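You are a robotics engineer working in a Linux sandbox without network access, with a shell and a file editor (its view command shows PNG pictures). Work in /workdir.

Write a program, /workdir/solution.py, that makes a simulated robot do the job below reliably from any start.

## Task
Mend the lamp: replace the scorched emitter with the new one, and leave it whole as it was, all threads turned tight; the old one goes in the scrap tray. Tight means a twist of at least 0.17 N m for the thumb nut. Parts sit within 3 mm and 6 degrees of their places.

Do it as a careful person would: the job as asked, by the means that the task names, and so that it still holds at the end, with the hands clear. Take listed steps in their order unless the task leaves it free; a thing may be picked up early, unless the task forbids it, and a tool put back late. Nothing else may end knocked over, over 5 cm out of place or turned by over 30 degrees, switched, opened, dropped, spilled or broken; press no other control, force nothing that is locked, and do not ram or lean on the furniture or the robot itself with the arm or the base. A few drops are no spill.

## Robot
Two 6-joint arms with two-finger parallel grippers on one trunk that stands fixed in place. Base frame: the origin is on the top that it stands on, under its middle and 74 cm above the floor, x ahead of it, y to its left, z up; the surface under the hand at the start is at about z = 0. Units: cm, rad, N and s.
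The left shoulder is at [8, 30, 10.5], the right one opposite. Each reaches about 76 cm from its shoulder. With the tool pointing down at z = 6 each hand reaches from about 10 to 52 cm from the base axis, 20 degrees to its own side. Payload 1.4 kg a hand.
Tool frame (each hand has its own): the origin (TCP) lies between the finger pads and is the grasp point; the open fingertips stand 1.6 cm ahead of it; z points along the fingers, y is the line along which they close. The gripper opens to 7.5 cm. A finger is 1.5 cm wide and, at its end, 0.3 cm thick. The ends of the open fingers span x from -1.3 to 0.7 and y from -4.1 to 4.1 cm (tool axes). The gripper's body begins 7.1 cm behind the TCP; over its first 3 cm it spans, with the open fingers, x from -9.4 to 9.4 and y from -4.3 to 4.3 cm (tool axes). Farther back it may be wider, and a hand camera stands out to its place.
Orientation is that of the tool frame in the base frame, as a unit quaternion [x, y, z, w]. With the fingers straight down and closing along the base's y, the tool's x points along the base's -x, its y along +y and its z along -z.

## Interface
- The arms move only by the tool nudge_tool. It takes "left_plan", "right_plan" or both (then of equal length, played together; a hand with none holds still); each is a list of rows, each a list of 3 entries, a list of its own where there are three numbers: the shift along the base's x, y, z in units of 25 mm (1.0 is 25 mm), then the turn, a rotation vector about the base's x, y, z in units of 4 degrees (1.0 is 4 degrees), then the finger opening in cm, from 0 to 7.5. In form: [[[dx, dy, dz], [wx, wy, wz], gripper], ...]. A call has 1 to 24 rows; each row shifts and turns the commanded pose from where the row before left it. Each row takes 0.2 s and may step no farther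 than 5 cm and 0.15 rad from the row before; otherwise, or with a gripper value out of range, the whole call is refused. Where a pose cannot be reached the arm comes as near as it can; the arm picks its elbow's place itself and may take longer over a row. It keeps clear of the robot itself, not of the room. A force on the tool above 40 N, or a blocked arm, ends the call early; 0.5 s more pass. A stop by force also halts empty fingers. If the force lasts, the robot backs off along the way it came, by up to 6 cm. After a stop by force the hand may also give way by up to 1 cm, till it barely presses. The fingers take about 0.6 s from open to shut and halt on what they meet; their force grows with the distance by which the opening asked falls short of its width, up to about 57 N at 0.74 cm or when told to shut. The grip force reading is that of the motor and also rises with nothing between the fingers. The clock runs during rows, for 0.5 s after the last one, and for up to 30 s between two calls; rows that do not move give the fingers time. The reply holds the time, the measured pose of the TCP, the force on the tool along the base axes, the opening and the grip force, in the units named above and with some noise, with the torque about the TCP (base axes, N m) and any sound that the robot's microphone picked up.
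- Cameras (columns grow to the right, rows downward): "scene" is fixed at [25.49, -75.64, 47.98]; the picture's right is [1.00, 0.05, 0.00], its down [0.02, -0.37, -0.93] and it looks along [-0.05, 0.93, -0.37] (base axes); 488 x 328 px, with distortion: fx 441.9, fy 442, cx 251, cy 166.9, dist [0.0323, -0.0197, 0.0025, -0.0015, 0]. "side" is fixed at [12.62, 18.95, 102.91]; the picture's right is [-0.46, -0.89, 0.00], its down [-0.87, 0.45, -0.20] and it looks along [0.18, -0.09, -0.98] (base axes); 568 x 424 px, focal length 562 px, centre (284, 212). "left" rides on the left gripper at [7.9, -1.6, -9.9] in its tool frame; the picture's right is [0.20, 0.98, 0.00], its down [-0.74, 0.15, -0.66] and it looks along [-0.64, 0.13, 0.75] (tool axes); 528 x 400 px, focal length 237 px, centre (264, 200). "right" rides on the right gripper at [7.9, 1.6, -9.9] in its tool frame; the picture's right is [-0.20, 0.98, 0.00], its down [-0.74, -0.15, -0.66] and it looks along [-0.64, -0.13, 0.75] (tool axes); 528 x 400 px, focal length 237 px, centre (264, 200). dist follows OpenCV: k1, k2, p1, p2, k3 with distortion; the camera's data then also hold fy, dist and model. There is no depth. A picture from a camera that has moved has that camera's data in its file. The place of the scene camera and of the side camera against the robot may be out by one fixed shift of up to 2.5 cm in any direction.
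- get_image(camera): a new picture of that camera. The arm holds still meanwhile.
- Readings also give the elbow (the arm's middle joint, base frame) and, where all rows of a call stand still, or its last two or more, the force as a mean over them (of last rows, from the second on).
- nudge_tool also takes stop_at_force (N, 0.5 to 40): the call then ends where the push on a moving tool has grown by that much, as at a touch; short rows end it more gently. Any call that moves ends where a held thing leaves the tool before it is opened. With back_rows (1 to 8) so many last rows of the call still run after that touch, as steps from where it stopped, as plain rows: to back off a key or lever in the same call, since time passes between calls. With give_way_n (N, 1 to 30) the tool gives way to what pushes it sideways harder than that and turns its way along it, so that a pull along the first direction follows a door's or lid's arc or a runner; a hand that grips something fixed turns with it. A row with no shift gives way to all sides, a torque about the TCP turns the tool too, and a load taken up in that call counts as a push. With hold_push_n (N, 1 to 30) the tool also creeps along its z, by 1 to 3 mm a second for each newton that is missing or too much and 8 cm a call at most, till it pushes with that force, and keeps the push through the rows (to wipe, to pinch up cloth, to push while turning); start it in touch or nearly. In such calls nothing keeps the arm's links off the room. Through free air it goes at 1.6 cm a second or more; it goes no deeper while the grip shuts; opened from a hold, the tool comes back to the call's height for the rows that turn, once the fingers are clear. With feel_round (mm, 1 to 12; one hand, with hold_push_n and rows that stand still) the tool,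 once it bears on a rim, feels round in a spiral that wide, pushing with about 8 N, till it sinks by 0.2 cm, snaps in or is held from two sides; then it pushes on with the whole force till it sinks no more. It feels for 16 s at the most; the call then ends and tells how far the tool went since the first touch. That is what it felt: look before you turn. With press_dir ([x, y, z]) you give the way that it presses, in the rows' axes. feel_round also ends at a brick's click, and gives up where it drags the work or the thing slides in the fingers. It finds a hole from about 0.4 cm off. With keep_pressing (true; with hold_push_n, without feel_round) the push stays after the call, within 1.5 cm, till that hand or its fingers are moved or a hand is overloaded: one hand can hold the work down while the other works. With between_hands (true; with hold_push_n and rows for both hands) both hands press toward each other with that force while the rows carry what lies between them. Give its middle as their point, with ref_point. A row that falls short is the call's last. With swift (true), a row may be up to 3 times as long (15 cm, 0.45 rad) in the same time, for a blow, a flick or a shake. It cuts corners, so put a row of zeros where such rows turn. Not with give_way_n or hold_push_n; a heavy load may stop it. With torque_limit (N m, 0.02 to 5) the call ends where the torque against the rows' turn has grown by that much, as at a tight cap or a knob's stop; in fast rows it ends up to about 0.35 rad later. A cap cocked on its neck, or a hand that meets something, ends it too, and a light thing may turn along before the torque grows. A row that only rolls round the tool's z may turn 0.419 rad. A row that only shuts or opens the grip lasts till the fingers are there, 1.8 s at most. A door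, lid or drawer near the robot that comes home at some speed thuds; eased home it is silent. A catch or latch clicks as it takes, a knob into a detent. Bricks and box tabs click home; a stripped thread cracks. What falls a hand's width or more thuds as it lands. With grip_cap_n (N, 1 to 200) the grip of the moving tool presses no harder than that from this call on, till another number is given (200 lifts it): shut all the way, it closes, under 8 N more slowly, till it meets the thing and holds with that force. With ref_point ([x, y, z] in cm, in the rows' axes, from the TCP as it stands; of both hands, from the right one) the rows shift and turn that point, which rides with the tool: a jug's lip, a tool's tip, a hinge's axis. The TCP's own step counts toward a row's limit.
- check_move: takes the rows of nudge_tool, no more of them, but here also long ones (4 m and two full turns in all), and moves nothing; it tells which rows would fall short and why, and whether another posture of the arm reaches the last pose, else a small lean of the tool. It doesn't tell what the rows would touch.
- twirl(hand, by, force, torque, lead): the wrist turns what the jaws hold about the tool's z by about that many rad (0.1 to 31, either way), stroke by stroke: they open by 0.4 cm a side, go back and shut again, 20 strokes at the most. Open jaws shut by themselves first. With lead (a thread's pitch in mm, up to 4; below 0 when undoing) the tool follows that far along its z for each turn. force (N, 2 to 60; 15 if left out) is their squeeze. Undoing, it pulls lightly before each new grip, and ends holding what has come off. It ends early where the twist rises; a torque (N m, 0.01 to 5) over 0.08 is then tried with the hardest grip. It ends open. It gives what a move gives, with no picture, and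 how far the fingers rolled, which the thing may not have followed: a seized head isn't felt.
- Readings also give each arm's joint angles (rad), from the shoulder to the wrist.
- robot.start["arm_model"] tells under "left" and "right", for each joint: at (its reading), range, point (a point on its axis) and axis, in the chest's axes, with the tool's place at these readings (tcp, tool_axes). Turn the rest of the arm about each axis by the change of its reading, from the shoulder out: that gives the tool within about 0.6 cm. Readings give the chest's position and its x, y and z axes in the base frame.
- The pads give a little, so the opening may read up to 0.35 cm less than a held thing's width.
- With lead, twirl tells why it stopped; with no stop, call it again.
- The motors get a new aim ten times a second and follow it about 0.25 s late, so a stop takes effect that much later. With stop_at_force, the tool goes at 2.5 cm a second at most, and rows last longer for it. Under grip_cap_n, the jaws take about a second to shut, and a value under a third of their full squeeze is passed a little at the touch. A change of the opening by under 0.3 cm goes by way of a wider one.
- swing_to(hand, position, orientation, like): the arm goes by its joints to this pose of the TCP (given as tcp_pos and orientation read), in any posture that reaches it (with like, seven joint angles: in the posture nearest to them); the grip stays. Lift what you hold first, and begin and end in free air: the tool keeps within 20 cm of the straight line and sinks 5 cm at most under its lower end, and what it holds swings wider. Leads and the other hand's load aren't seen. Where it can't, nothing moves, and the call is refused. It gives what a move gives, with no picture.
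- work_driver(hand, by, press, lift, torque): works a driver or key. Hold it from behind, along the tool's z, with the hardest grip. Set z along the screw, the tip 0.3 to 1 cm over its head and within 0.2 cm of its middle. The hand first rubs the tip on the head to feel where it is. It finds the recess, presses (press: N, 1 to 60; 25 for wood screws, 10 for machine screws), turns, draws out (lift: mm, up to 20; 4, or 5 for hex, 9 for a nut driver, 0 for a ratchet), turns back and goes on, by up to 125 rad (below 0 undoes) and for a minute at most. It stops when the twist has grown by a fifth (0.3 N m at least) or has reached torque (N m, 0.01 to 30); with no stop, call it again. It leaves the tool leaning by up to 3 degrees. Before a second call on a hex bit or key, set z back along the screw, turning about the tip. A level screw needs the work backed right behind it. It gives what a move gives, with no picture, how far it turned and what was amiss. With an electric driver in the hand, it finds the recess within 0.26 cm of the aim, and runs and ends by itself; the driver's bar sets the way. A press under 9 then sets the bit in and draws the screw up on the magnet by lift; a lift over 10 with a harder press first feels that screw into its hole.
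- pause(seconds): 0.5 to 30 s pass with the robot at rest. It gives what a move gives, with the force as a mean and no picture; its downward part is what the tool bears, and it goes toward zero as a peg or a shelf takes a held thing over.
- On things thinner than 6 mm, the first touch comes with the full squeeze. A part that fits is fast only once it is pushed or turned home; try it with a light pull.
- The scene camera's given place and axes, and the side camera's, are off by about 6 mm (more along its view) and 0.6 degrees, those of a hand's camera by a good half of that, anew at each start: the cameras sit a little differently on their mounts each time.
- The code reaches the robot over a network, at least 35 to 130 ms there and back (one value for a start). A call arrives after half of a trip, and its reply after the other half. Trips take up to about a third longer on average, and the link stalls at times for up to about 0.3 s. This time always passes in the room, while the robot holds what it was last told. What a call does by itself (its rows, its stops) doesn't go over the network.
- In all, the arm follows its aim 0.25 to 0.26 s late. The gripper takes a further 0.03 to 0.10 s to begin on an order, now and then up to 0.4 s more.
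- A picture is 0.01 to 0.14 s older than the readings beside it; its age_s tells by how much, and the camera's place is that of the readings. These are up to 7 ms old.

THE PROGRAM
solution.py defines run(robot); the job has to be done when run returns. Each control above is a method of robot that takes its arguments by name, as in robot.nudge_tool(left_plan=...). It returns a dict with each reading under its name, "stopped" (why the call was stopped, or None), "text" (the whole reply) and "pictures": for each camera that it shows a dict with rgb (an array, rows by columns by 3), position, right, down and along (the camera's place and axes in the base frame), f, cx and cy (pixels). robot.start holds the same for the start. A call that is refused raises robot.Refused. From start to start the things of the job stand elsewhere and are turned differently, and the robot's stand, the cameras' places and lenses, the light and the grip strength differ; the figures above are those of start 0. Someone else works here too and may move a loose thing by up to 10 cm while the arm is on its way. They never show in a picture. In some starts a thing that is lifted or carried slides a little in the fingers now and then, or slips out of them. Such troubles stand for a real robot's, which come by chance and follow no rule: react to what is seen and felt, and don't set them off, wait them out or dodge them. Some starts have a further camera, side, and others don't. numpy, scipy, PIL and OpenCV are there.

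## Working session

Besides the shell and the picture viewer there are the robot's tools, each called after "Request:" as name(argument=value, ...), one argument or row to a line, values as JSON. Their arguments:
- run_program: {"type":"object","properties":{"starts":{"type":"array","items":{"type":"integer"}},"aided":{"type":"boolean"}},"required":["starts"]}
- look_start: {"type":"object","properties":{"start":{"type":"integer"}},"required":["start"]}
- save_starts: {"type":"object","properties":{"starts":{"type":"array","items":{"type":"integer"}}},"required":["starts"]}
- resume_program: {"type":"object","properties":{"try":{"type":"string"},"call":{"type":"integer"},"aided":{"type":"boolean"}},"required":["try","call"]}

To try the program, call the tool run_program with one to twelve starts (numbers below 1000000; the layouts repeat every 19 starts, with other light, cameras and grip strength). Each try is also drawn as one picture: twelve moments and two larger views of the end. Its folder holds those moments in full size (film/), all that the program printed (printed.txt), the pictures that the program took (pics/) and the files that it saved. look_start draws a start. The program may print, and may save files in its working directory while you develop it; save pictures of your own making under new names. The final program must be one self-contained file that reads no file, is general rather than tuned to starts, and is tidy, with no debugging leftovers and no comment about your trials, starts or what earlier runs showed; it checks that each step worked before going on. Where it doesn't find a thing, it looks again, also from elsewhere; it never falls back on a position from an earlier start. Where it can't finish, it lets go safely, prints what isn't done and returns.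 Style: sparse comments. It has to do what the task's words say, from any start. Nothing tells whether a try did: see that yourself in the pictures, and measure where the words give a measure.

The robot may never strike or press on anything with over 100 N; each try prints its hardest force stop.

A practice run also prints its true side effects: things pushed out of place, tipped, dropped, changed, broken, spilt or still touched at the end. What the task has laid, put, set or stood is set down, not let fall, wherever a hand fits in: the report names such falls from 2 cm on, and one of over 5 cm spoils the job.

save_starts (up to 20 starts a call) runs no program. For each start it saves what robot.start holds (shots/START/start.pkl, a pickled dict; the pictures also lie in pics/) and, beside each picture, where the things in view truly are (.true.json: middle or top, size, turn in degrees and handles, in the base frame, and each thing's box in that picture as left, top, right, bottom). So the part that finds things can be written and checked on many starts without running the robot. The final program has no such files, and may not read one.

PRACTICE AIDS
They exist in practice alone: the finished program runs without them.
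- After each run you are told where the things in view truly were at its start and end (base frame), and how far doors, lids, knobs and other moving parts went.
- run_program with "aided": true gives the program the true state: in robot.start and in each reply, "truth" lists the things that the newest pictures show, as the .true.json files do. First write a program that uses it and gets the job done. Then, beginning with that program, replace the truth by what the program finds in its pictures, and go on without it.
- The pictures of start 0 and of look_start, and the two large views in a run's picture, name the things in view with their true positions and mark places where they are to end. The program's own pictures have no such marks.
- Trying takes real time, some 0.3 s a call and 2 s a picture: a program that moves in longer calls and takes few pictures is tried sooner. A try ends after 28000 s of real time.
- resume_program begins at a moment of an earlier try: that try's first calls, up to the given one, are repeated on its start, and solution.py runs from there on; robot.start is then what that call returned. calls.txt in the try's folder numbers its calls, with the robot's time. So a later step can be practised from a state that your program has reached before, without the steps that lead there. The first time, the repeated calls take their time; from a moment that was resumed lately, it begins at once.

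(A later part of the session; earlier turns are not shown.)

```bash
cd /workdir && cat src/f_hand.py src/h_nuts.py logw.py body_drop.py
```

```text
# ---------------------------------------------------------------- a hand that sees

class Hand(Arm):
    """The joint readings are off by a bias, which pictures of things of known pose reveal."""

    def __init__(self, robot, name, bench):
        super().__init__(robot, name)
        self.bench, self.held = bench, None
        self.told_mount, self.finger_shots = self.mount, []
        self.usual_bias = np.zeros(6)
        self.study_fingers(robot.start['pictures'][name])

    def study_fingers(self, data):
        self.finger_shots.append((Picture(data), self.gap))
        self.mount = find_mount(self.finger_shots, self.told_mount, self.side).T

    def send(self, commands, opening=None, **options):
        reply = super().send(commands, opening, **options)
        if self.held:
            part, part.pose = self.held, self.tool() @ inv(self.held.grip)
            if self.gap < self.opening + 0.2 or 'left the tool' in (reply['stopped'] or ''):
                self.held, part.lost = None, True
                raise Trouble(f'the {part.name} slipped out')
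        if reply['stopped']:
            raise Trouble(reply['stopped'])
        return reply

    def look(self, study=False):
        data = self.robot.get_image(camera=self.name)['pictures'][self.name]
        if study:
            self.study_fingers(data)
        self.bias = self.usual_bias
        view = View(data, self.mount, self.gap, self.q, self.tool())
        if self.held:
            self.check_grip(view)
        return view

    def hold(self, part, grip):
        """grip is the tool's pose in the part's frame. A nut, being round, is taken to face as the hand does."""
        self.held, part.grip = part, flat(0, 0, 0, -heading_of(grip)) @ grip if part.model is NUT else grip
        part.pose, part.mounted, part.settled, part.mirages = self.tool() @ inv(part.grip), False, False, []

    def check_grip(self, view):
        """Measures where the held part sits in the fingers."""
        part, prior = self.held, self.mount @ inv(self.held.grip)
        others = self.bench.others(view, part)
        fit = view.locate(part.model, prior, springs(0.3, 0.04), others)
        if fit.support < 0.55 or self.bench.judge(part, view, fit, others) is None:
            slides = RANDOM.normal(size=(4000, 6)) * (0.6, 0.1, 0.6, 0.04, 0.4, 0.04)
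            middle = inv(part.grip) @ pose(part.model.middle)
            guesses = self.tool() @ poses(middle[:3, 3] + slides[:, :3], Rotation.from_rotvec(slides[:, 3:]).as_matrix() @ middle[:3, :3])
            fits = [view.refine(part.model, T, T, springs(0.3, 0.04), others) for T in view.climb(part.model, guesses, LOOSE / 2)]
            fit = max([fit] + fits, key=lambda one: one.score + 60 * view.likeness(part.model, one.T, others)[0])
        self.hold(part, inv(fit.T) @ self.mount)

    def anchor(self, T):
        """Takes the bias under which the tool has the pose T."""
        q = self.solve(T, self.q)
        if q is not None:
            self.bias = self.bias + q - self.q
        if self.held:
            self.held.pose = self.tool() @ inv(self.held.grip)

    def look_at_lamp(self):
        bench, view = self.bench, self.look()
        model, mounted = BODY, [thing for thing in bench.known() if thing.mounted]
        for thing in mounted:
            model = model.plus(thing.model, inv(bench.lamp.pose) @ thing.pose)
        fit = view.locate(model, view.world @ bench.lamp.pose, springs(0.15, (0.002, 0.002, 0.004)),
                          bench.others(view, bench.lamp, *mounted))
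        LOG('lamp', round(fit.support, 2), round(fit.count), twist_of(inv(view.world @ bench.lamp.pose) @ fit.T) / (1, 1, 1, DEG, DEG, DEG))
        if fit.support < 0.4:
            raise Trouble('the lamp is out of sight')
        self.anchor(bench.lamp.pose @ inv(fit.T) @ self.mount)
        view.world = self.mount @ inv(self.tool())
        return view

    def calibrate(self, sightings, lamp):
        """Fits the bias and the lamp's pose to (joint readings, fit of the lamp) pairs."""
        floor = np.linalg.inv(springs(0.04, 0.003))
        weights = [np.linalg.cholesky(np.linalg.inv(4 * fit.cov + floor)).T for _, fit in sightings]

        def misses(x):
            return np.concatenate([x[:6] / 0.05] + [
                weight @ twist_of(inv(fit.T) @ self.mount @ inv(self.forward(q + x[:6])) @ flat(x[6], x[7], 0, x[8]))
                for (q, fit), weight in zip(sightings, weights)])
        x = least_squares(misses, np.r_[self.usual_bias, lamp[:2, 3], yaw_of(lamp)], loss='soft_l1', x_scale='jac').x
        self.bias = self.usual_bias = x[:6]
        LOG('calibrate', x[:6] / DEG, x[6:], abs(misses(x)[6:]).reshape(-1, 6).max(axis=1))
        return flat(x[6], x[7], 0, x[8])

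    def post(self, inward, radius, height, lean=0.0):
        bearing = -self.side * inward
        return downward((*(self.foot + radius * toward(bearing)), height), bearing, lean)

    def facing(self, place, turn, back, height, lean=0.0):
        heading = self.bearing(place) + turn
        return downward((*(place[:2] - back * toward(heading)), height), heading, lean)

    def reaches(self, *places):
        return all(self.room(self.solve(T)) > 0.06 for T in places)

    def slack(self, T, opening, *but):
        """By how much the gripper clears everything, less an allowance that grows from the fingertips back."""
        points = gripper_points(opening)
        return (self.bench.clearance(apply(T, points), *but) - np.minimum(0.12 + 0.1 * (TIP - points[:, 2]), 0.6)).min()

    def eased(self, T):
        """T leant outward as far as the wrist's range calls for, or None."""
        axis = rot(self.bearing(T[:3, 3]) * Z) @ -Y
        leant = (pose(T[:3, 3], rot(lean * axis) @ T[:3, :3]) for lean in np.arange(0, 0.31, 0.05))
        return next((S for S in leant if self.room(self.solve(S)) > 0.02), None)

    def route(self, stops, opening):
        """Poses through the stops, each raised as far as it takes to pass over things, or None."""
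        points = gripper_points(max(opening, self.gap))
        if self.held:
            points = np.vstack([points, apply(inv(self.held.grip), np.vstack([self.held.model.outline, self.held.model.specks[::3, :3]]))])
        line = stops[:1] + [T for A, B in zip(stops, stops[1:]) for T in self.between(A, B, 2.5)]
        heights = []
        for T in line:
            lifts = (lift for lift in np.arange(0, 16, 0.4) if self.bench.clearance(apply(raised(T, lift), points), self.held).min() > 1.6)
            heights.append(T[2, 3] + next(lifts, 99))
        path = [self.eased(raised(T, max(heights[max(i - 1, 0):i + 2]) - T[2, 3])) for i, T in enumerate(line)]
        return None if any(T is None for T in path) else path

    def way_to(self, goal, opening):
        start = self.tool()
        near = [self.post(-self.side * self.bearing(T[:3, 3]), 22, 12) for T in (start, goal)]
        routes = (self.route(stops, opening) for stops in ([start, goal], [start, near[1], goal], [start, *near, goal]))
        return next(filter(None, routes), None)

    def travel(self, goal, opening=None):
        path = self.way_to(goal, opening or 0)
        if not path:
            raise Trouble('there is no clear way')
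        self.move(*path, goal, opening=opening)

    def look_from(self, goal):
        """A view from the goal or from as near above it as is free, or None."""
        opening = None if self.held else 7.5
        path = self.way_to(goal, opening or 0)
        if not path:
            return None
        self.move(*path, opening=opening)
        return self.look()

    def park(self):
        self.move(self.post(-0.45, 22, 15))


# ---------------------------------------------------------------- the thumb nuts

STROKE, LEAD = 1.7, 0.1 / (2 * np.pi)  # a stroke turns the hand from -STROKE to STROKE; cm per rad
THREAD = 0.61  # a nut comes off this high over its seat
NUT_GRIP = downward((0.1, 0, 1.87), 0)
NUT_OPEN, NUT_SHUT = 3.7, 1.5
TIGHT = 0.38  # N m beyond the friction, well over the 0.17 asked for


class Stud:
    """Turns a nut on one stud. Heights count from the nut's seat, angles from the middle of a stroke."""

    def __init__(self, worker, nut):
        self.worker, self.hand, self.bench, self.nut = worker, worker.hand, worker.bench, nut
        self.seat = flat(*nut.pose[:3, 3], self.hand.bearing(nut.pose[:3, 3]))
        self.height, self.angle, self.friction = 0.0, 0.0, []

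    def place(self, angle, height=None):
        return self.seat @ flat(0, 0, self.height if height is None else height, angle)

    def carries_nut(self):
        if self.nut.lost:
            self.worker.find(self.nut)
        off = inv(self.seat) @ self.nut.pose
        return not self.hand.held and norm(off[:2, 3]) < 0.6 and abs(off[2, 3]) < THREAD + 0.5 and tilt_of(off) < 0.15

    def measure(self):
        view, nut = self.hand.look_at_lamp(), self.nut
        others = self.bench.others(view, nut)
        fit = view.locate(NUT, view.world @ self.place(0), springs((0.01, 0.01, 0.2), 0.002), others, 10)
        if self.bench.judge(nut, view, fit, others) is None:
            nut.lost = True
            raise Trouble('a thumb nut is not on its stud')
        height = (inv(view.world @ self.seat) @ fit.T)[2, 3]
        LOG('nut', round(self.height, 3), round(height, 3), twist_of(inv(self.place(self.angle) @ NUT_GRIP) @ self.hand.tool()) / (1, 1, 1, DEG, DEG, DEG))
        if abs(height - self.height) > 0.18:
            self.height = height
        nut.pose, nut.lost = self.place(0), False

    def line_up(self, over=0.0):
        for attempt in range(5):
            self.measure()
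            goal = raised(self.place(self.angle), over) @ NUT_GRIP
            miss = twist_of(pose(-Z) @ inv(self.hand.tool()) @ goal @ pose(Z))
            size = max(norm(miss[:3]) / 0.18, norm(miss[3:5]) / (1.5 * DEG))
            if size > 1:
                self.hand.correct(goal, Z)
            if size < 2:
                return
        raise Trouble('the hand does not come to the thumb nut')

    def approach(self, angle):
        self.angle = angle
        self.hand.travel(raised(self.place(angle), 2.2) @ NUT_GRIP, NUT_OPEN)
        self.line_up(2.2)
        self.hand.move(self.place(angle) @ NUT_GRIP, pace=0.6)

    def leave(self):
        self.hand.send([self.hand.q])
        self.hand.move(raised(self.hand.tool(), 3.2), opening=NUT_OPEN, pace=1)

    def turn(self, angle, opening=None, grip=NUT_GRIP, press=0.0):
        """Swings the hand round the stud, with the nut unless the fingers are open. Returns the twist against the turn."""
        hand, path, q = self.hand, [], self.hand.q
        height = self.height + (0 if opening == NUT_OPEN else LEAD * (angle - self.angle))
        n = 1 + int(abs(angle - self.angle) / (0.3 if opening == NUT_OPEN else 0.25))
        for at, level in np.linspace((self.angle, self.height), (angle, height), n + 1)[1:]:
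            q = hand.solve(self.place(at, level - press) @ grip, q)
            if q is None:
                raise Trouble('a thumb nut is out of reach')
            path.append(q)
        reply = hand.follow(path, opening=opening, swift=True)
        twist = -np.sign(angle - self.angle) * reply[hand.name + '_torque'][2]
        LOG('turn', round(angle, 2), 'twist', twist, 'gap', hand.gap, reply[hand.name + '_force'])
        self.angle, self.height = angle, height
        return twist

    def comes_off(self, grip=None):
        """Pulls lightly at the gripped nut, and ends holding it if it is free."""
        hand, nut = self.hand, self.nut
        q, before = hand.q, hand.tool()
        hand.hold(nut, inv(self.place(self.angle)) @ before if grip is None else grip)
        hand.move(raised(before, 1.2), pace=0.5)
        LOG('pull', round(hand.tool()[2, 3] - before[2, 3], 2), hand.reply[hand.name + '_force'])
        if hand.tool()[2, 3] < before[2, 3] + 0.45:
            hand.held, nut.pose = None, self.place(0)
            hand.send([q])
        return hand.held is nut

    def undo(self):
        if self.carries_nut():
            self.approach(-STROKE)
            for _ in range(20):
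                self.line_up()
                self.turn(STROKE, NUT_SHUT)
                if self.height > THREAD and self.comes_off():
                    self.worker.lift(1.0)
                    break
                self.turn(-STROKE, NUT_OPEN)
            else:
                raise Trouble('a thumb nut does not come off')
        self.worker.clear_away(self.nut)

    def start(self):
        """Sets the nut on the stud and turns it till the thread holds it."""
        for _ in range(3):
            self.worker.take_squarely(self.nut)
            seat = self.worker.thread(self.nut, self.place(0, THREAD), STUD_TOP - NUT_FOOT - THREAD)
            self.angle, self.height = yaw_of(inv(self.seat) @ seat), THREAD
            self.hand.held, self.nut.pose = None, seat
            self.turn(-STROKE, grip=self.nut.grip, press=0.3)
            if not self.comes_off(self.nut.grip):
                return
        raise Trouble('a thumb nut does not take its thread')

    def run_down(self):
        """Screws the nut on till it is just short of the frame, which would tip under one nut alone."""
        if self.carries_nut():
            self.approach(STROKE)
        else:
            self.start()
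            self.turn(STROKE, NUT_OPEN)
        for _ in range(20):
            self.line_up()
            left = (self.height - 0.025) / LEAD
            if left < 0.5:
                return self.leave()
            twist = self.turn(STROKE - min(left, 2 * STROKE), NUT_SHUT)
            self.friction.append(twist)
            if left < 2 * STROKE or (twist > np.median(self.friction) + 0.25 and self.height < 0.15):
                return self.leave()
            if self.height > THREAD - 0.04 and self.comes_off():
                self.start()
            self.turn(STROKE, NUT_OPEN)
        raise Trouble('a thumb nut does not run down')

    def tighten(self, wanted):
        """Turns in ever smaller steps till the twist is reached or the fingers slip. Returns the angle that it took."""
        friction, turned = np.clip(np.median(self.friction or [0.1]), 0.03, 0.2), 0.0
        self.approach(0.9)
        for _ in range(8):
            self.line_up()
            self.hand.fingers(NUT_SHUT)
            twist = peak = 0.0
            while self.angle > -STROKE + 0.3:
                by = np.clip((wanted - twist) / 1.2, 0.07, min(0.3, 0.07 + turned))
                twist, turned = self.turn(self.angle - by) - friction, turned + by
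                peak = max(peak, twist)
                if twist >= wanted or (peak > 0.3 and twist < peak - 0.1):
                    self.leave()
                    return turned
            self.hand.send([self.hand.q])
            self.turn(0.9, NUT_OPEN)
        raise Trouble('a thumb nut does not get tight')


# ---------------------------------------------------------------- the job

def tighten_evenly(studs):
    for stud in studs[::-1]:
        stud.tighten(TIGHT / 2)
    for i in range(8):
        if studs[1 - i % 2].tighten(TIGHT) < 0.3 and i > 0:
            return
    raise Trouble('the thumb nuts do not stay tight')


def inspect_lamp(worker, studs):
    hand, bench = worker.hand, worker.bench
    hand.travel(hand.facing(bench.lamp.middle(), 0, 1, 13), 7.5)
    if not worker.seated(bench.frame, FRAME_FOOT):
        raise Trouble('the window frame is not on its seat')
    for stud in studs:
        stud.measure()
        if stud.height > 0.2:
            raise Trouble('a thumb nut is not down on the window frame')


def persist(worker, action, tries=8):
    for attempt in range(tries):
        try:
            if attempt:
                worker.back_off()
            return action()
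        except Trouble as trouble:
            LOG('TROUBLE', trouble)
            if attempt == tries - 1:
                raise


def withdraw(worker):
    """Sets down what the hand still holds and takes the hand out of the way."""
    hand = worker.hand
    if hand.held:
        worker.set_aside()
    hand.travel(hand.post(-0.45, 22, 15), 7.5)


def run(robot):
    bench = Bench()
    try:
        hand, view, fit = choose_hand([Hand(robot, name, bench) for name in ('right', 'left')])
        worker = Worker(hand)
        worker.survey(view, fit)
    except (Trouble, robot.Refused) as trouble:
        print(f'Nothing is done: {trouble}.')
        return
    studs = [Stud(worker, nut) for nut in bench.nuts]
    steps = [('take off the first thumb nut', studs[0].undo),
             ('take off the second thumb nut', studs[1].undo),
             ('lift off the window frame', lambda: worker.clear_away(bench.frame)),
             ('put the scorched emitter in the scrap tray', lambda: worker.discard(bench.old)),
             ('fit the new emitter', lambda: worker.fit(bench.new, SINK_TOP, PIN_TOP)),
             ('put the window frame back', lambda: worker.fit(bench.frame, FRAME_FOOT, STUD_TOP)),
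             ('screw on the first thumb nut', studs[0].run_down),
             ('screw on the second thumb nut', studs[1].run_down),
             ('tighten the thumb nuts', lambda: tighten_evenly(studs)),
             ('check the lamp', lambda: inspect_lamp(worker, studs)),
             ('check the scrap tray', lambda: worker.discard(bench.old))]
    try:
        while steps:
            LOG('STEP', steps[0][0])
            hand.relax()
            persist(worker, steps[0][1])
            del steps[0]
        print('The lamp is mended.')
    except (Trouble, robot.Refused) as trouble:
        print(f'Stopped: {trouble}. Not done: {", ".join(name for name, _ in steps)}.')
    try:
        if steps:
            worker.back_off()
        persist(worker, lambda: withdraw(worker), 3)
    except (Trouble, robot.Refused) as trouble:
        print(f'The hand is not clear: {trouble}.')
    LOG('DONE')

class Logged:
    n=0;t=0
    def __init__(s,r):
        s._r=r;s.start=r.start;s.Refused=r.Refused;s.f=open('log.pkl','wb');s._w('start',{},r.start)
    def _w(s,n,k,o):
        import pickle
        o=dict(o);o['pictures']={c:{**p,'rgb':cv2.imencode('.png',p['rgb'])[1].tobytes()} for c,p in o.get('pictures',{}).items()}
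        o['state']=_state()
        pickle.dump((n,k,o),s.f);s.f.flush()
    def __getattr__(s,n):
        def f(**k):
            o=getattr(s._r,n)(**k);s._w(n,k,o);Logged.n+=1;Logged.t=o.get('time_s',Logged.t)
            if n!='get_image' and extra(o)[1:]: LOG('SAYS',extra(o)[1:])
            if Logged.t>LIMIT: raise SystemError('too long')
            return o
        return f
_out=[];_hands=[];LIMIT=2500
def _state():
    if not _hands: return None
    b=_hands[0].bench
    return dict(things=[(t.pose,t.grip,t.lost) for t in b.things],hands={h.name:(h.mount,h.usual_bias,h.bias,b.things.index(h.held) if h.held else None,h.opening) for h in _hands},bare=np.packbits(b.bare),fenced=np.packbits(b.fenced),flags=[(t.mounted,t.settled) for t in b.things],seen=np.packbits(b.seen))
def P(*x):
    if not _out: _out.append(open('out.txt','w'));np.set_printoptions(precision=2,suppress=True,linewidth=200,legacy='1.25')
    print(*x,file=_out[0],flush=True)
def LOG(*x): P(Logged.n,round(Logged.t),*x)
def extra(o): return [l for l in o['text'].split('\n') if not l.startswith(('left_','right_','chest','head pan','stops so','left joints','right joints'))]
_init=Hand.__init__
def _init2(s,*a):
    _init(s,*a);_hands.append(s)
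Hand.__init__=_init2
_run=run
def run(robot):
    import traceback,time
    try: _run(Logged(robot))
    except Exception: P(traceback.format_exc());print('FAILED',traceback.format_exc()[-150:])
    P('cpu',time.process_time())

# practice only: lets the carried part fall now and then, to exercise the recovery
_travel,_persist=Hand.travel,persist;_due=[False];_rng=[]
def _travel2(s,goal,opening=None):
    if s.held and _due[0]:
        r=_rng[0];path=s.way_to(goal,0)
        if path:
            w=np.array([1/(2+norm(T[:2,3]-s.bench.lamp.pose[:2,3])) for T in path])
            for _ in range(20):
                T=path[r.choice(len(path),p=w/w.sum())]
                T=pose(T[:3,3]+np.r_[r.uniform(-2.5,2.5,2),r.uniform(0,1)],T[:3,:3]@rot(r.uniform(-1,1,3)*(.25,.35,.3)))
                p=s.way_to(T,6)
                if p:
                    _due[0]=False;part=s.held;s.move(*p);o=s.opening
                    s.held,part.lost=None,True;s.fingers(s.gap+1.2);s.send([s.q]*5);s.fingers(o)
                    raise Trouble(f'DROPPED the {part.name} at {part.middle()}')
    return _travel(s,goal,opening)
Hand.travel=_travel2
def persist(worker,action,tries=8):
    if not _rng: _rng.append(np.random.default_rng(int(worker.hand.robot.start['pictures']['scene']['rgb'].astype(np.int64).sum())))
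    _due[0]=_rng[0].random()<0.6 and tries>3
    return _persist(worker,action,tries)
def tighten_evenly(studs): pass
LIMIT=2000
```

```bash
cd /workdir && cat src/c_models.py src/c_view.py src/d_arm.py
```

```text
# ---------------------------------------------------------------- shapes of the gripper

FINGER_FRONT = ((0.63, 0.281, 1.45), (0.64, 0.752, -1.2), (0.665, 0.929, -1.7), (0.665, 1.603, -3.3), (0.673, 2.225, -4.8))
FINGER_BACK = ((-0.764, 0.017, 1.202), (-1.864, 0.026, -0.023), (-3.464, 0.135, -1.823), (-5.064, 0.239, -3.61))
# Cuts through a finger: z, x from, x to, y from, y to.
FINGER_CUTS = ((1.6, -0.45, 0.62, 0.0, 0.27), (-1.3, -3.0, 0.68, 0.08, 0.78), (-4.0, -5.5, 0.75, 0.2, 1.9),
               (-5.2, -10.0, 0.8, 0.25, 2.4), (-7.1, -10.0, 0.85, 0.3, 2.7))
TIP = 1.6


def finger_edges(gap, side):
    model = Model()
    for s in (-1, 1):
        def at(x, y, z):
            return x, s * (y + gap / 2), z
        for a, b, n in zip(FINGER_FRONT, FINGER_FRONT[1:], (20, 4, 14, 14)):
            model.line(at(*a), at(*b), n)
        if gap / 2 + 1.65 * s * side > 1:
            for a, b in zip(FINGER_BACK, FINGER_BACK[1:]):
                model.line(at(*a), at(*b), 10)
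        model.line(at(0.56, 0.08, 1.57), at(0.56, 0.2, 1.57), 3, 3.0)
        model.line(at(0.56, -0.022, 1.0), at(0.87, 0.277, -5.6), 20, 0.3)
    model.line((0.612, side * (gap / 2 - 3.1), -6.382), (0.612, side * (gap / 2 - 1.8), -6.382), 12)
    return model.line((0.649, -side * (gap / 2 + 0.8), -6.19), (0.649, -side * (gap / 2 + 2.3), -6.19), 12)


def finger_hulls(gap):
    cuts = [corners((x0, y0 + gap / 2, z), (x1, y1 + gap / 2, z))[::2] for z, x0, x1, y0, y1 in FINGER_CUTS]
    return [np.vstack(pair) * (1, s, 1) for s in (-1, 1) for pair in zip(cuts, cuts[1:])]


PALM, WRIST = corners((-10, -4.4, -11), (0.9, 4.4, -6.3)), corners((-13, -3.5, -19), (9.6, 3.5, -9.8))
FINGER_SKIN = np.vstack([np.vstack([hull, Solid(hull).skin(0.7 - 0.15 * hull[0, 2])]) for hull in finger_hulls(0.01)])
MOTOR_SWEEP = [(*((-4.4, 0) - 9.5 * toward(angle)), -13.5) for angle in np.linspace(-2.2, 2.2, 13)]
HAND_SKIN = np.vstack([PALM, WRIST, MOTOR_SWEEP, Solid(PALM).skin(1.8), Solid(WRIST).skin(2.4)])


def gripper_points(gap):
    return np.vstack([FINGER_SKIN + gap / 2 * np.sign(FINGER_SKIN) * Y, HAND_SKIN])


def find_mount(shots, told, side):
    """The tool's pose in the hand camera's frame, from the fingers' outlines at known openings."""
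    sights = [(picture, finger_edges(gap, side), ()) for picture, gap in shots]
    tries = told @ np.array([pose(d) for d in itertools.product(np.arange(-1.2, 1.21, 0.15), repeat=3)])
    scores = np.concatenate([sum(picture.scores(model.edges[::2], some) for picture, model, _ in sights)
                             for some in np.array_split(tries, 10)])
    about_lens = np.eye(6)
    about_lens[:3, 3:] = -np.cross(inv(told)[:3, 3], np.eye(3)).T
    stiffness = about_lens.T @ springs(0.1, 0.002) @ about_lens
    return max((refine(sights, tries[i], told, stiffness) for i in np.argsort(-scores)[:3]), key=lambda fit: fit.support)


# ---------------------------------------------------------------- shapes of the lamp

STUD_Y, STUD_TOP, PIN_TOP = 3.4, 7.9, 5.6
SINK_TOP, FRAME_FOOT, NUT_FOOT = 5.0, 6.2, 7.2
LABEL = corners((-2.85, -3.2, 4.0), (-2.8, 3.2, 5.0))


def body_model():
    model = Model().rectangle(3.97, 7.47, 0.75, 24, 36).block(3.97, 7.47, 0, 0.75)
    for x, y in itertools.product((-3.01, 3.01), (-6.61, 6.61)):
        model.circle(x, y, 1.04, 0.437, 10).circle(x, y, 1.04, 0.145, 6)
    model.rectangle(2.8, 4.79, 4.99, 16, 24).uprights(2.8, 4.79, 0.75, 4.99, 8).block(2.8, 4.79, 0.75, 4.99)
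    for s in (-1, 1):
        model.line((-2.8, s * 4.79, 0.75), (2.8, s * 4.79, 0.75), 16).line((-2.83, s * 3.11, 4.06), (-2.83, s * 3.11, 4.96), 3)
        model.rod((0, s * STUD_Y, SINK_TOP), (0, s * STUD_Y, 7.75), 0.294, 12).circle(0, s * STUD_Y, 7.88, 0.211, 12)
    return model.line((-2.83, -3.11, 4.06), (-2.83, 3.11, 4.06), 14).rod((0, -4.79, 2.5), (0, -6.5, 2.5), 0.58, 6)


def emitter_model():
    model = Model().rectangle(1.8, 2.0, 1.2, 14, 14).rectangle(1.8, 2.0, 0.01, 14, 14).block(1.8, 2.0, 0.01, 1.2)
    model.uprights(1.8, 2.0, 0, 1.2, 4).rectangle(1.212, 1.212, 1.247, 10, 10)
    for x, y in itertools.product(0.562 * np.arange(-1.5, 2), repeat=2):
        model.circle(x, y, 1.25, 0.209, 8, 0.3)
    return model.circle(-1.305, 1.5, 1.2, 0.242, 14).circle(1.305, -1.5, 1.2, 0.242, 14)


def frame_model():
    model = Model().rectangle(2.19, 4.595, 1.0, 16, 30).rectangle(2.19, 4.595, 0.02, 16, 30).block(2.19, 4.595, 0.02, 1.0)
    model.uprights(2.19, 4.595, 0, 1.0, 3).circle(0, 0, 1.0, 1.54, 36)
    return model.circle(0, STUD_Y, 1.0, 0.385, 14).circle(0, -STUD_Y, 1.0, 0.385, 14)


def nut_model():
    model = Model().circle(0, 0, 1.507, 1.164, 36).circle(0, 0, 0.486, 1.234, 36).circle(0, 0, 1.5, 0.313, 16)
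    model.circle(0, 0, 0, 0.6, 24).circle(0, 0, 0, 0.313, 16).rod((0, 0, 0), (0, 0, 0.49), 0.6, 2)
    return model.rod((0, 0, 0.49), (0, 0, 1.45), 1.23, 4)


def tray_model():
    model = Model().rectangle(4.95, 6.47, 2.86, 24, 30).rectangle(4.81, 6.23, 0.0, 24, 30).block(4.8, 6.22, 0, 0.4)
    for axis, s in itertools.product((0, 1), (-1, 1)):
        wall = np.vstack([corners((-4.81, -6.23, 0), (4.81, 6.23, 0)), corners((-4.95, -6.47, 2.86), (4.95, 6.47, 2.86))])
        wall[wall[:, axis] * s < 0, axis] = s * (4.6, 6.1)[axis]
        model.solids.append(Solid(wall))
    return model


def on_chip(x, y, z):
    return (z > 1.19) & (abs(x) < 1.21) & (abs(y) < 1.21)


BODY = body_model().painted(lambda x, y, z: OPAQUE)
NEW_EMITTER = emitter_model().painted(lambda x, y, z: np.where(on_chip(x, y, z), PALE, WARM))
OLD_EMITTER = emitter_model().painted(lambda x, y, z: np.where(on_chip(x, y, z), DARK, WARM))
FRAME = frame_model().painted(lambda x, y, z: np.where(np.hypot(x, y) < 1.6, CLEAR, GREY))
NUT = nut_model().painted(lambda x, y, z: np.where(np.hypot(x, y) < 0.35, CLEAR, WARM))
TRAY = tray_model().painted(lambda x, y, z: RED)
LAMP = BODY.plus(FRAME, flat(0, 0, FRAME_FOOT)).plus(NUT, flat(0, STUD_Y, NUT_FOOT)).plus(NUT, flat(0, -STUD_Y, NUT_FOOT))


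# ---------------------------------------------------------------- finding things in a hand camera's picture

def colour_masks(rgb, fingers):
    """The camera's colour cast is taken out roughly by the grey fingers, then by the teal table."""
    r, g, b = np.log(cv2.GaussianBlur(rgb, (0, 0), 1.0) + 6).transpose(2, 0, 1)
    u, v, light = r - g, b - g, np.exp(g)
    u, v = u - np.median(u[fingers]) - 0.07, v - np.median(v[fingers]) - 0.04
    teal = (u < -0.22) & (abs(v) < 0.25) & (light > 45)
    if teal.mean() > 0.05:
        u, v = u - np.median(u[teal]) - 0.44, v - np.median(v[teal])
    table = (u < -0.22) & (abs(v) < 0.17) & (light > 40)
    red = (u > 0.45) & (v > -0.35 * u)
    # Brass that mirrors the table looks green.
    warm = ((u - v > 0.3) & (v < -0.15) | (v < -0.28)) & ~red
    grey = ~table & ~red & ~warm & (light > 45)
    return np.array([table, ~table, red, warm, grey, grey & (light > 60), ~table & ~red & (light < 110)])


class View(Picture):
    """A hand camera's picture, taken at the joint readings q. world is the base's pose in the camera's frame."""

    def __init__(self, data, mount, gap, q, tool):
        super().__init__(data)
        self.shot, self.world = (data, gap, q), mount @ inv(tool)
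        self.blind = self.shadow([apply(mount, hull) for hull in finger_hulls(gap) + [PALM]], 5)
        self.blind[[0, -1]] = self.blind[:, [0, -1]] = 1
        self.colours = colour_masks(self.rgb, self.blind > 0) & (self.blind == 0)
        for gradient in self.rough:
            gradient[self.blind > 0] = 0

    def likeness(self, model, T, others=()):
        """The share of the model's open specks that have their colour, and the share of its near side that is open."""
        specks = model.specks[~model.hides(inv(T)[:3, 3], model.specks[:, :3])]
        points = apply(T, specks[:, :3])
        keep = self.open_to_view(points, others)
        matches = self.colours[(specks[keep, 3].astype(int),) + self.pixels(points[keep])]
        return matches.sum() / max(keep.sum(), 1), keep.mean()

    def rate(self, model, places, edges=True):
        ratings = []
        for part in np.array_split(places, 1 + len(places) // 800):
            rows, specks = model.shown(part)
            at = self.pixels(specks[..., :3] @ part[:, :3, :3].transpose(0, 2, 1) + part[:, None, :3, 3])
            rating = self.colours[(specks[..., 3].astype(int),) + at].mean(axis=1) + 0.6 * self.blind[at].mean(axis=1)
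            ratings.append(rating + self.scores(rows, part) if edges else rating)
        return np.concatenate(ratings)

    def climb(self, model, middles, free, count=192):
        """From many guesses at the pose of the model's middle in the base frame to its few best poses in the camera's."""
        def placed(guesses):
            return (self.world @ guesses @ pose(-model.middle)).astype(np.float32)
        middles = middles[np.argsort(-self.rate(model, placed(middles), edges=False))[:40 * count]]
        # Neighbours of a better guess come later, so that several places stay in the running.
        crowd, ranks = {}, []
        for i, cell in enumerate(np.c_[middles[:, :3, 3] / model.radius, middles[:, 2, 2]].round()):
            crowd[tuple(cell)] = crowd.get(tuple(cell), 0) + 1
            ranks.append((i + 50) * crowd[tuple(cell)])
        middles = middles[np.argsort(ranks)[:count]]
        spread = np.r_[[0.25 + 0.05 * model.radius] * 3, [0.16] * 3] * free
        for _ in range(8):
            n = len(middles)
            nudges = RANDOM.normal(size=(n, 8 + 12 * count // n, 6)) * spread
            nudges[:, 0] = 0
            turns = Rotation.from_rotvec(nudges[..., 3:].reshape(-1, 3)).as_matrix().reshape(n, -1, 3, 3)
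            young = poses(middles[:, None, :3, 3] + nudges[..., :3], turns @ middles[:, None, :3, :3])
            ratings = self.rate(model, placed(young)).reshape(n, -1)
            middles = young.reshape(n, -1, 4, 4)[np.arange(n), ratings.argmax(axis=1)]
            middles, spread = middles[np.argsort(-ratings.max(axis=1))[:max(8, int(0.6 * n))]], 0.75 * spread
        return [pose(T[:3, 3], Rotation.from_matrix(T[:3, :3]).as_matrix()) for T in placed(middles)]


def lying(model, ground, ups, turns=24):
    """Poses of the model's middle for all these points of the ground, upward axes and turns."""
    guesses = []
    for up in ups:
        tipped = Rotation.align_vectors([Z, X], [up, np.roll(up, 1)])[0].as_matrix()
        turned = np.array([rot(2 * np.pi * k / turns * Z) @ tipped for k in range(turns)])
        guesses.append(poses(ground[:, None] + ((model.middle - model.outline) @ up).max() * Z, turned))
    return np.concatenate(guesses)


# ---------------------------------------------------------------- one arm

JOINTS = [0, 1, 3, 4, 5, 6]
DOWN = pose(R=np.diag([-1.0, 1.0, -1.0]))
# A joint rests under a command of SAG from its angle, and trails a moving command by DRAG.
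SAG = np.array([0, -0.004, -0.002, -0.001, 0, 0])
DRAG = np.array([0.007, 0.019, 0.0165, 0.0135, 0.014, 0.013])
# A command held for one row moves a joint by KICK_GAIN times what it has beyond KICK.
KICK = np.array([0.014, 0.032, 0.026, 0.022, 0.020, 0.019])
KICK_GAIN = np.array([0.3, 0.65, 0.7, 0.38, 0.38, 0.42])


class Trouble(Exception):
    pass


def downward(p, heading, lean=0.0):
    """The fingers point down, the camera looks toward the heading; lean swings the fingertips that way."""
    return flat(*p, heading) @ pose(R=rot(-lean * Y)) @ DOWN


def heading_of(T):
    return np.arctan2(-T[0, 1], T[1, 1])


class Arm:
    """Joint-wise control through the tool's rows, so that each joint's friction can be allowed for."""

    def __init__(self, robot, name):
        self.robot, self.name = robot, name
        self.side = 1 if name == 'left' else -1
        model, chest = robot.start['arm_model'][name], np.array(robot.start['chest position'])
        self.zero, self.limits = np.array(model['at'])[JOINTS], np.array(model['range'])[JOINTS]
        self.points, self.axes = np.array(model['point'])[JOINTS] + chest, unit(np.array(model['axis'])[JOINTS])
        self.home = pose(model['tcp'] + chest, Rotation.from_matrix(np.array(model['tool_axes']).T).as_matrix())
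        self.foot = self.points[0, :2]
        self.bias = np.zeros(6)
        self.kick = {1: KICK.copy(), -1: KICK.copy()}
        self.read(robot.start)
        self.sent, self.opening = self.forward(self.q), min(self.gap, 7.5)
        self.mount = inv(Picture(robot.start['pictures'][name]).told) @ self.sent

    def read(self, reply):
        self.reply = reply
        self.q = np.array(reply[self.name + '_joint angles'])[JOINTS]
        self.gap = reply[self.name + '_finger_gap']
        return reply

    def chain(self, q):
        R, t, axes, points = np.eye(3), np.zeros(3), np.empty((6, 3)), np.empty((6, 3))
        for i in range(6):
            axes[i], points[i] = R @ self.axes[i], R @ self.points[i] + t
            R = R @ rot(self.axes[i] * (q[i] - self.zero[i]))
            t = points[i] - R @ self.points[i]
        return pose(t, R) @ self.home, axes, points

    def forward(self, q):
        return self.chain(q)[0]

    def jacobian(self, q, point=(0, 0, 0)):
        T, axes, points = self.chain(q)
        return T, np.vstack([np.cross(axes, apply(T, point) - points).T, axes.T])

    def tool(self):
        return self.forward(self.q + self.bias)

    def bearing(self, p):
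        return np.arctan2(p[1] - self.foot[1], p[0] - self.foot[0])

    def solve(self, T, seed=None):
        """The joint readings at which the tool truly has this pose, or None."""
        if seed is None:
            bearing = self.bearing(apply(T, apply(inv(self.home), self.points[5])))
            q = self.zero.copy()
            q[0] = bearing * np.sign(self.axes[0, 2])
            q[5] = wrap(heading_of(T) - bearing) * np.sign(self.axes[5, 2])
        else:
            q = seed + self.bias
        for _ in range(20):
            now, J = self.jacobian(q)
            miss = np.r_[T[:3, 3] - now[:3, 3], cv2.Rodrigues(T[:3, :3] @ now[:3, :3].T)[0].ravel()]
            if abs(miss).max() < 1e-4:
                return q - self.bias
            change = np.linalg.solve(J.T @ J + 1e-9 * np.eye(6), J.T @ miss)
            q = q + change / max(1, abs(change).max() / 0.4)
        return None

    def room(self, q):
        """How far the joints are from their ends and the elbow from straight."""
        if q is None:
            return -1.0
        return min((q - self.limits[:, 0]).min(), (self.limits[:, 1] - q).min(), (q[2] - 0.3) / 2)

    def load(self, q):
        """Each joint's friction against its usual one: the shoulder's grows with the reach."""
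        return np.array([1, max(norm(self.chain(q)[2][5, :2] - self.foot), 20) / 31.5, 1, 1, 1, 1])

    def send(self, commands, opening=None, **options):
        """Plays joint commands, one a row, after the fingers have gone to the opening."""
        rows, stride = [], 3 if options.get('swift') else 1
        if opening is not None:
            self.opening = float(np.clip(opening, 0, 7.5))
            rows.append([[0, 0, 0], [0, 0, 0], self.opening])
        for q in commands:
            T = self.forward(np.clip(q + SAG, self.limits[:, 0] + 0.02, self.limits[:, 1] - 0.02))
            shift, turn = T[:3, 3] - self.sent[:3, 3], rotvec(T[:3, :3] @ self.sent[:3, :3].T)
            n = 1 + int(max(norm(shift) / 4.9, norm(turn) / 0.148) / stride)
            # The robot keeps its command to a tenth of a millimetre.
            shift = (shift / n).round(2)
            rows += [[(shift / 2.5).tolist(), (turn / DEG / 4 / n).tolist(), float(self.opening)]] * n
            self.sent = pose(self.sent[:3, 3] + n * shift, T[:3, :3])
        for i in range(0, len(rows), 24):
            reply = self.read(self.robot.nudge_tool(**{self.name + '_plan': rows[i:i + 24]}, **options))
            stop = reply['stopped'] or ('out of reach' in reply['text'] and 'the arm fell short')
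            if stop:
                self.relax()
                return {**reply, 'stopped': stop}
        return reply

    def relax(self):
        """Puts the command where the arm stands."""
        self.sent = self.forward(self.q + SAG)
        orientation = Rotation.from_matrix(self.sent[:3, :3]).as_quat()
        with contextlib.suppress(self.robot.Refused):
            self.read(self.robot.swing_to(hand=self.name, position=self.sent[:3, 3].tolist(),
                                          orientation=orientation.tolist(), like=np.insert(self.q, 2, 0).tolist()))

    def fingers(self, opening, **options):
        return self.send([], opening, **options)

    def follow(self, path, rest=2, **options):
        commands, lead = [], np.zeros(6)
        for before, q in zip([self.q] + path, path):
            lead = np.clip(lead + (q - before) / 0.005, -1, 1)
            commands.append(q + DRAG * self.load(q) * lead)
        return self.send(commands + commands[-1:] * rest, **options)

    def between(self, A, B, pace=3.0):
        """Poses from A to B, round the arm's foot."""
        def spread(T):
            bearing, heading = self.bearing(T[:3, 3]), heading_of(T)
            lean = rotvec(rot(-heading * Z) @ (T @ DOWN)[:3, :3])
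            return np.r_[bearing, norm(T[:2, 3] - self.foot), T[2, 3], bearing + wrap(heading - bearing), lean]
        a, b = spread(A), spread(B)
        n = 1 + int(max(norm(B[:3, 3] - A[:3, 3]) / pace, norm(b[3:] - a[3:]) / 0.13))
        return [flat(*(self.foot + v[1] * toward(v[0])), v[2], v[3]) @ pose(R=rot(v[4:])) @ DOWN
                for v in np.linspace(a, b, n + 1)[1:]]

    def move(self, *stops, pace=3.0, **options):
        path, q = [], self.q
        for A, B in zip((self.tool(),) + stops, stops):
            for T in self.between(A, B, pace):
                q = self.solve(T, q)
                if q is None:
                    raise Trouble('a pose is out of reach')
                path.append(q)
        return self.follow(path, **options)

    def hop(self, change):
        """Moves each joint by a small angle: far ones by a held command, near ones by a short kick."""
        start, way, load = self.q, np.sign(change), self.load(self.q)
        far = abs(change) > np.array([0.007, 0.014, 0.014, 0.012, 0.012, 0.012])
        held = np.where(far, change + way * (DRAG * load + 0.002), 0)
        kick = np.where(far, held, way * load * np.where(way > 0, self.kick[1], self.kick[-1]) + change / KICK_GAIN)
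        self.send([start + held] * (3 if far.any() else 1) + [start + kick, start + change])
        short = (start + change - self.q) * way / KICK_GAIN
        for i in np.flatnonzero((way != 0) & ~far):
            table = self.kick[int(way[i])]
            table[i] = np.clip(table[i] + 0.3 * np.clip(short[i], -0.012, 0.012), 0.55 * KICK[i], 1.8 * KICK[i])

    def correct(self, T, point=(0, 0, 0), height=0.15, lean=0.9 * DEG):
        """One hop toward T. The wrist, which takes finer steps, alone places the point if height and lean allow."""
        now, J = self.jacobian(self.q + self.bias, point)
        miss = np.r_[apply(T, point) - apply(now, point), rotvec(T[:3, :3] @ now[:3, :3].T)]
        change = np.r_[0, 0, 0, np.linalg.solve(J[[0, 1, 5], 3:], miss[[0, 1, 5]])]
        left = miss - J @ change
        if abs(left[2]) > height or norm(left[3:5]) > lean:
            change = np.linalg.solve(J, miss)
        self.hop(np.where(abs(change) > (0.0015, 0.002, 0.002, 0.0008, 0.001, 0.003), change, 0))
```

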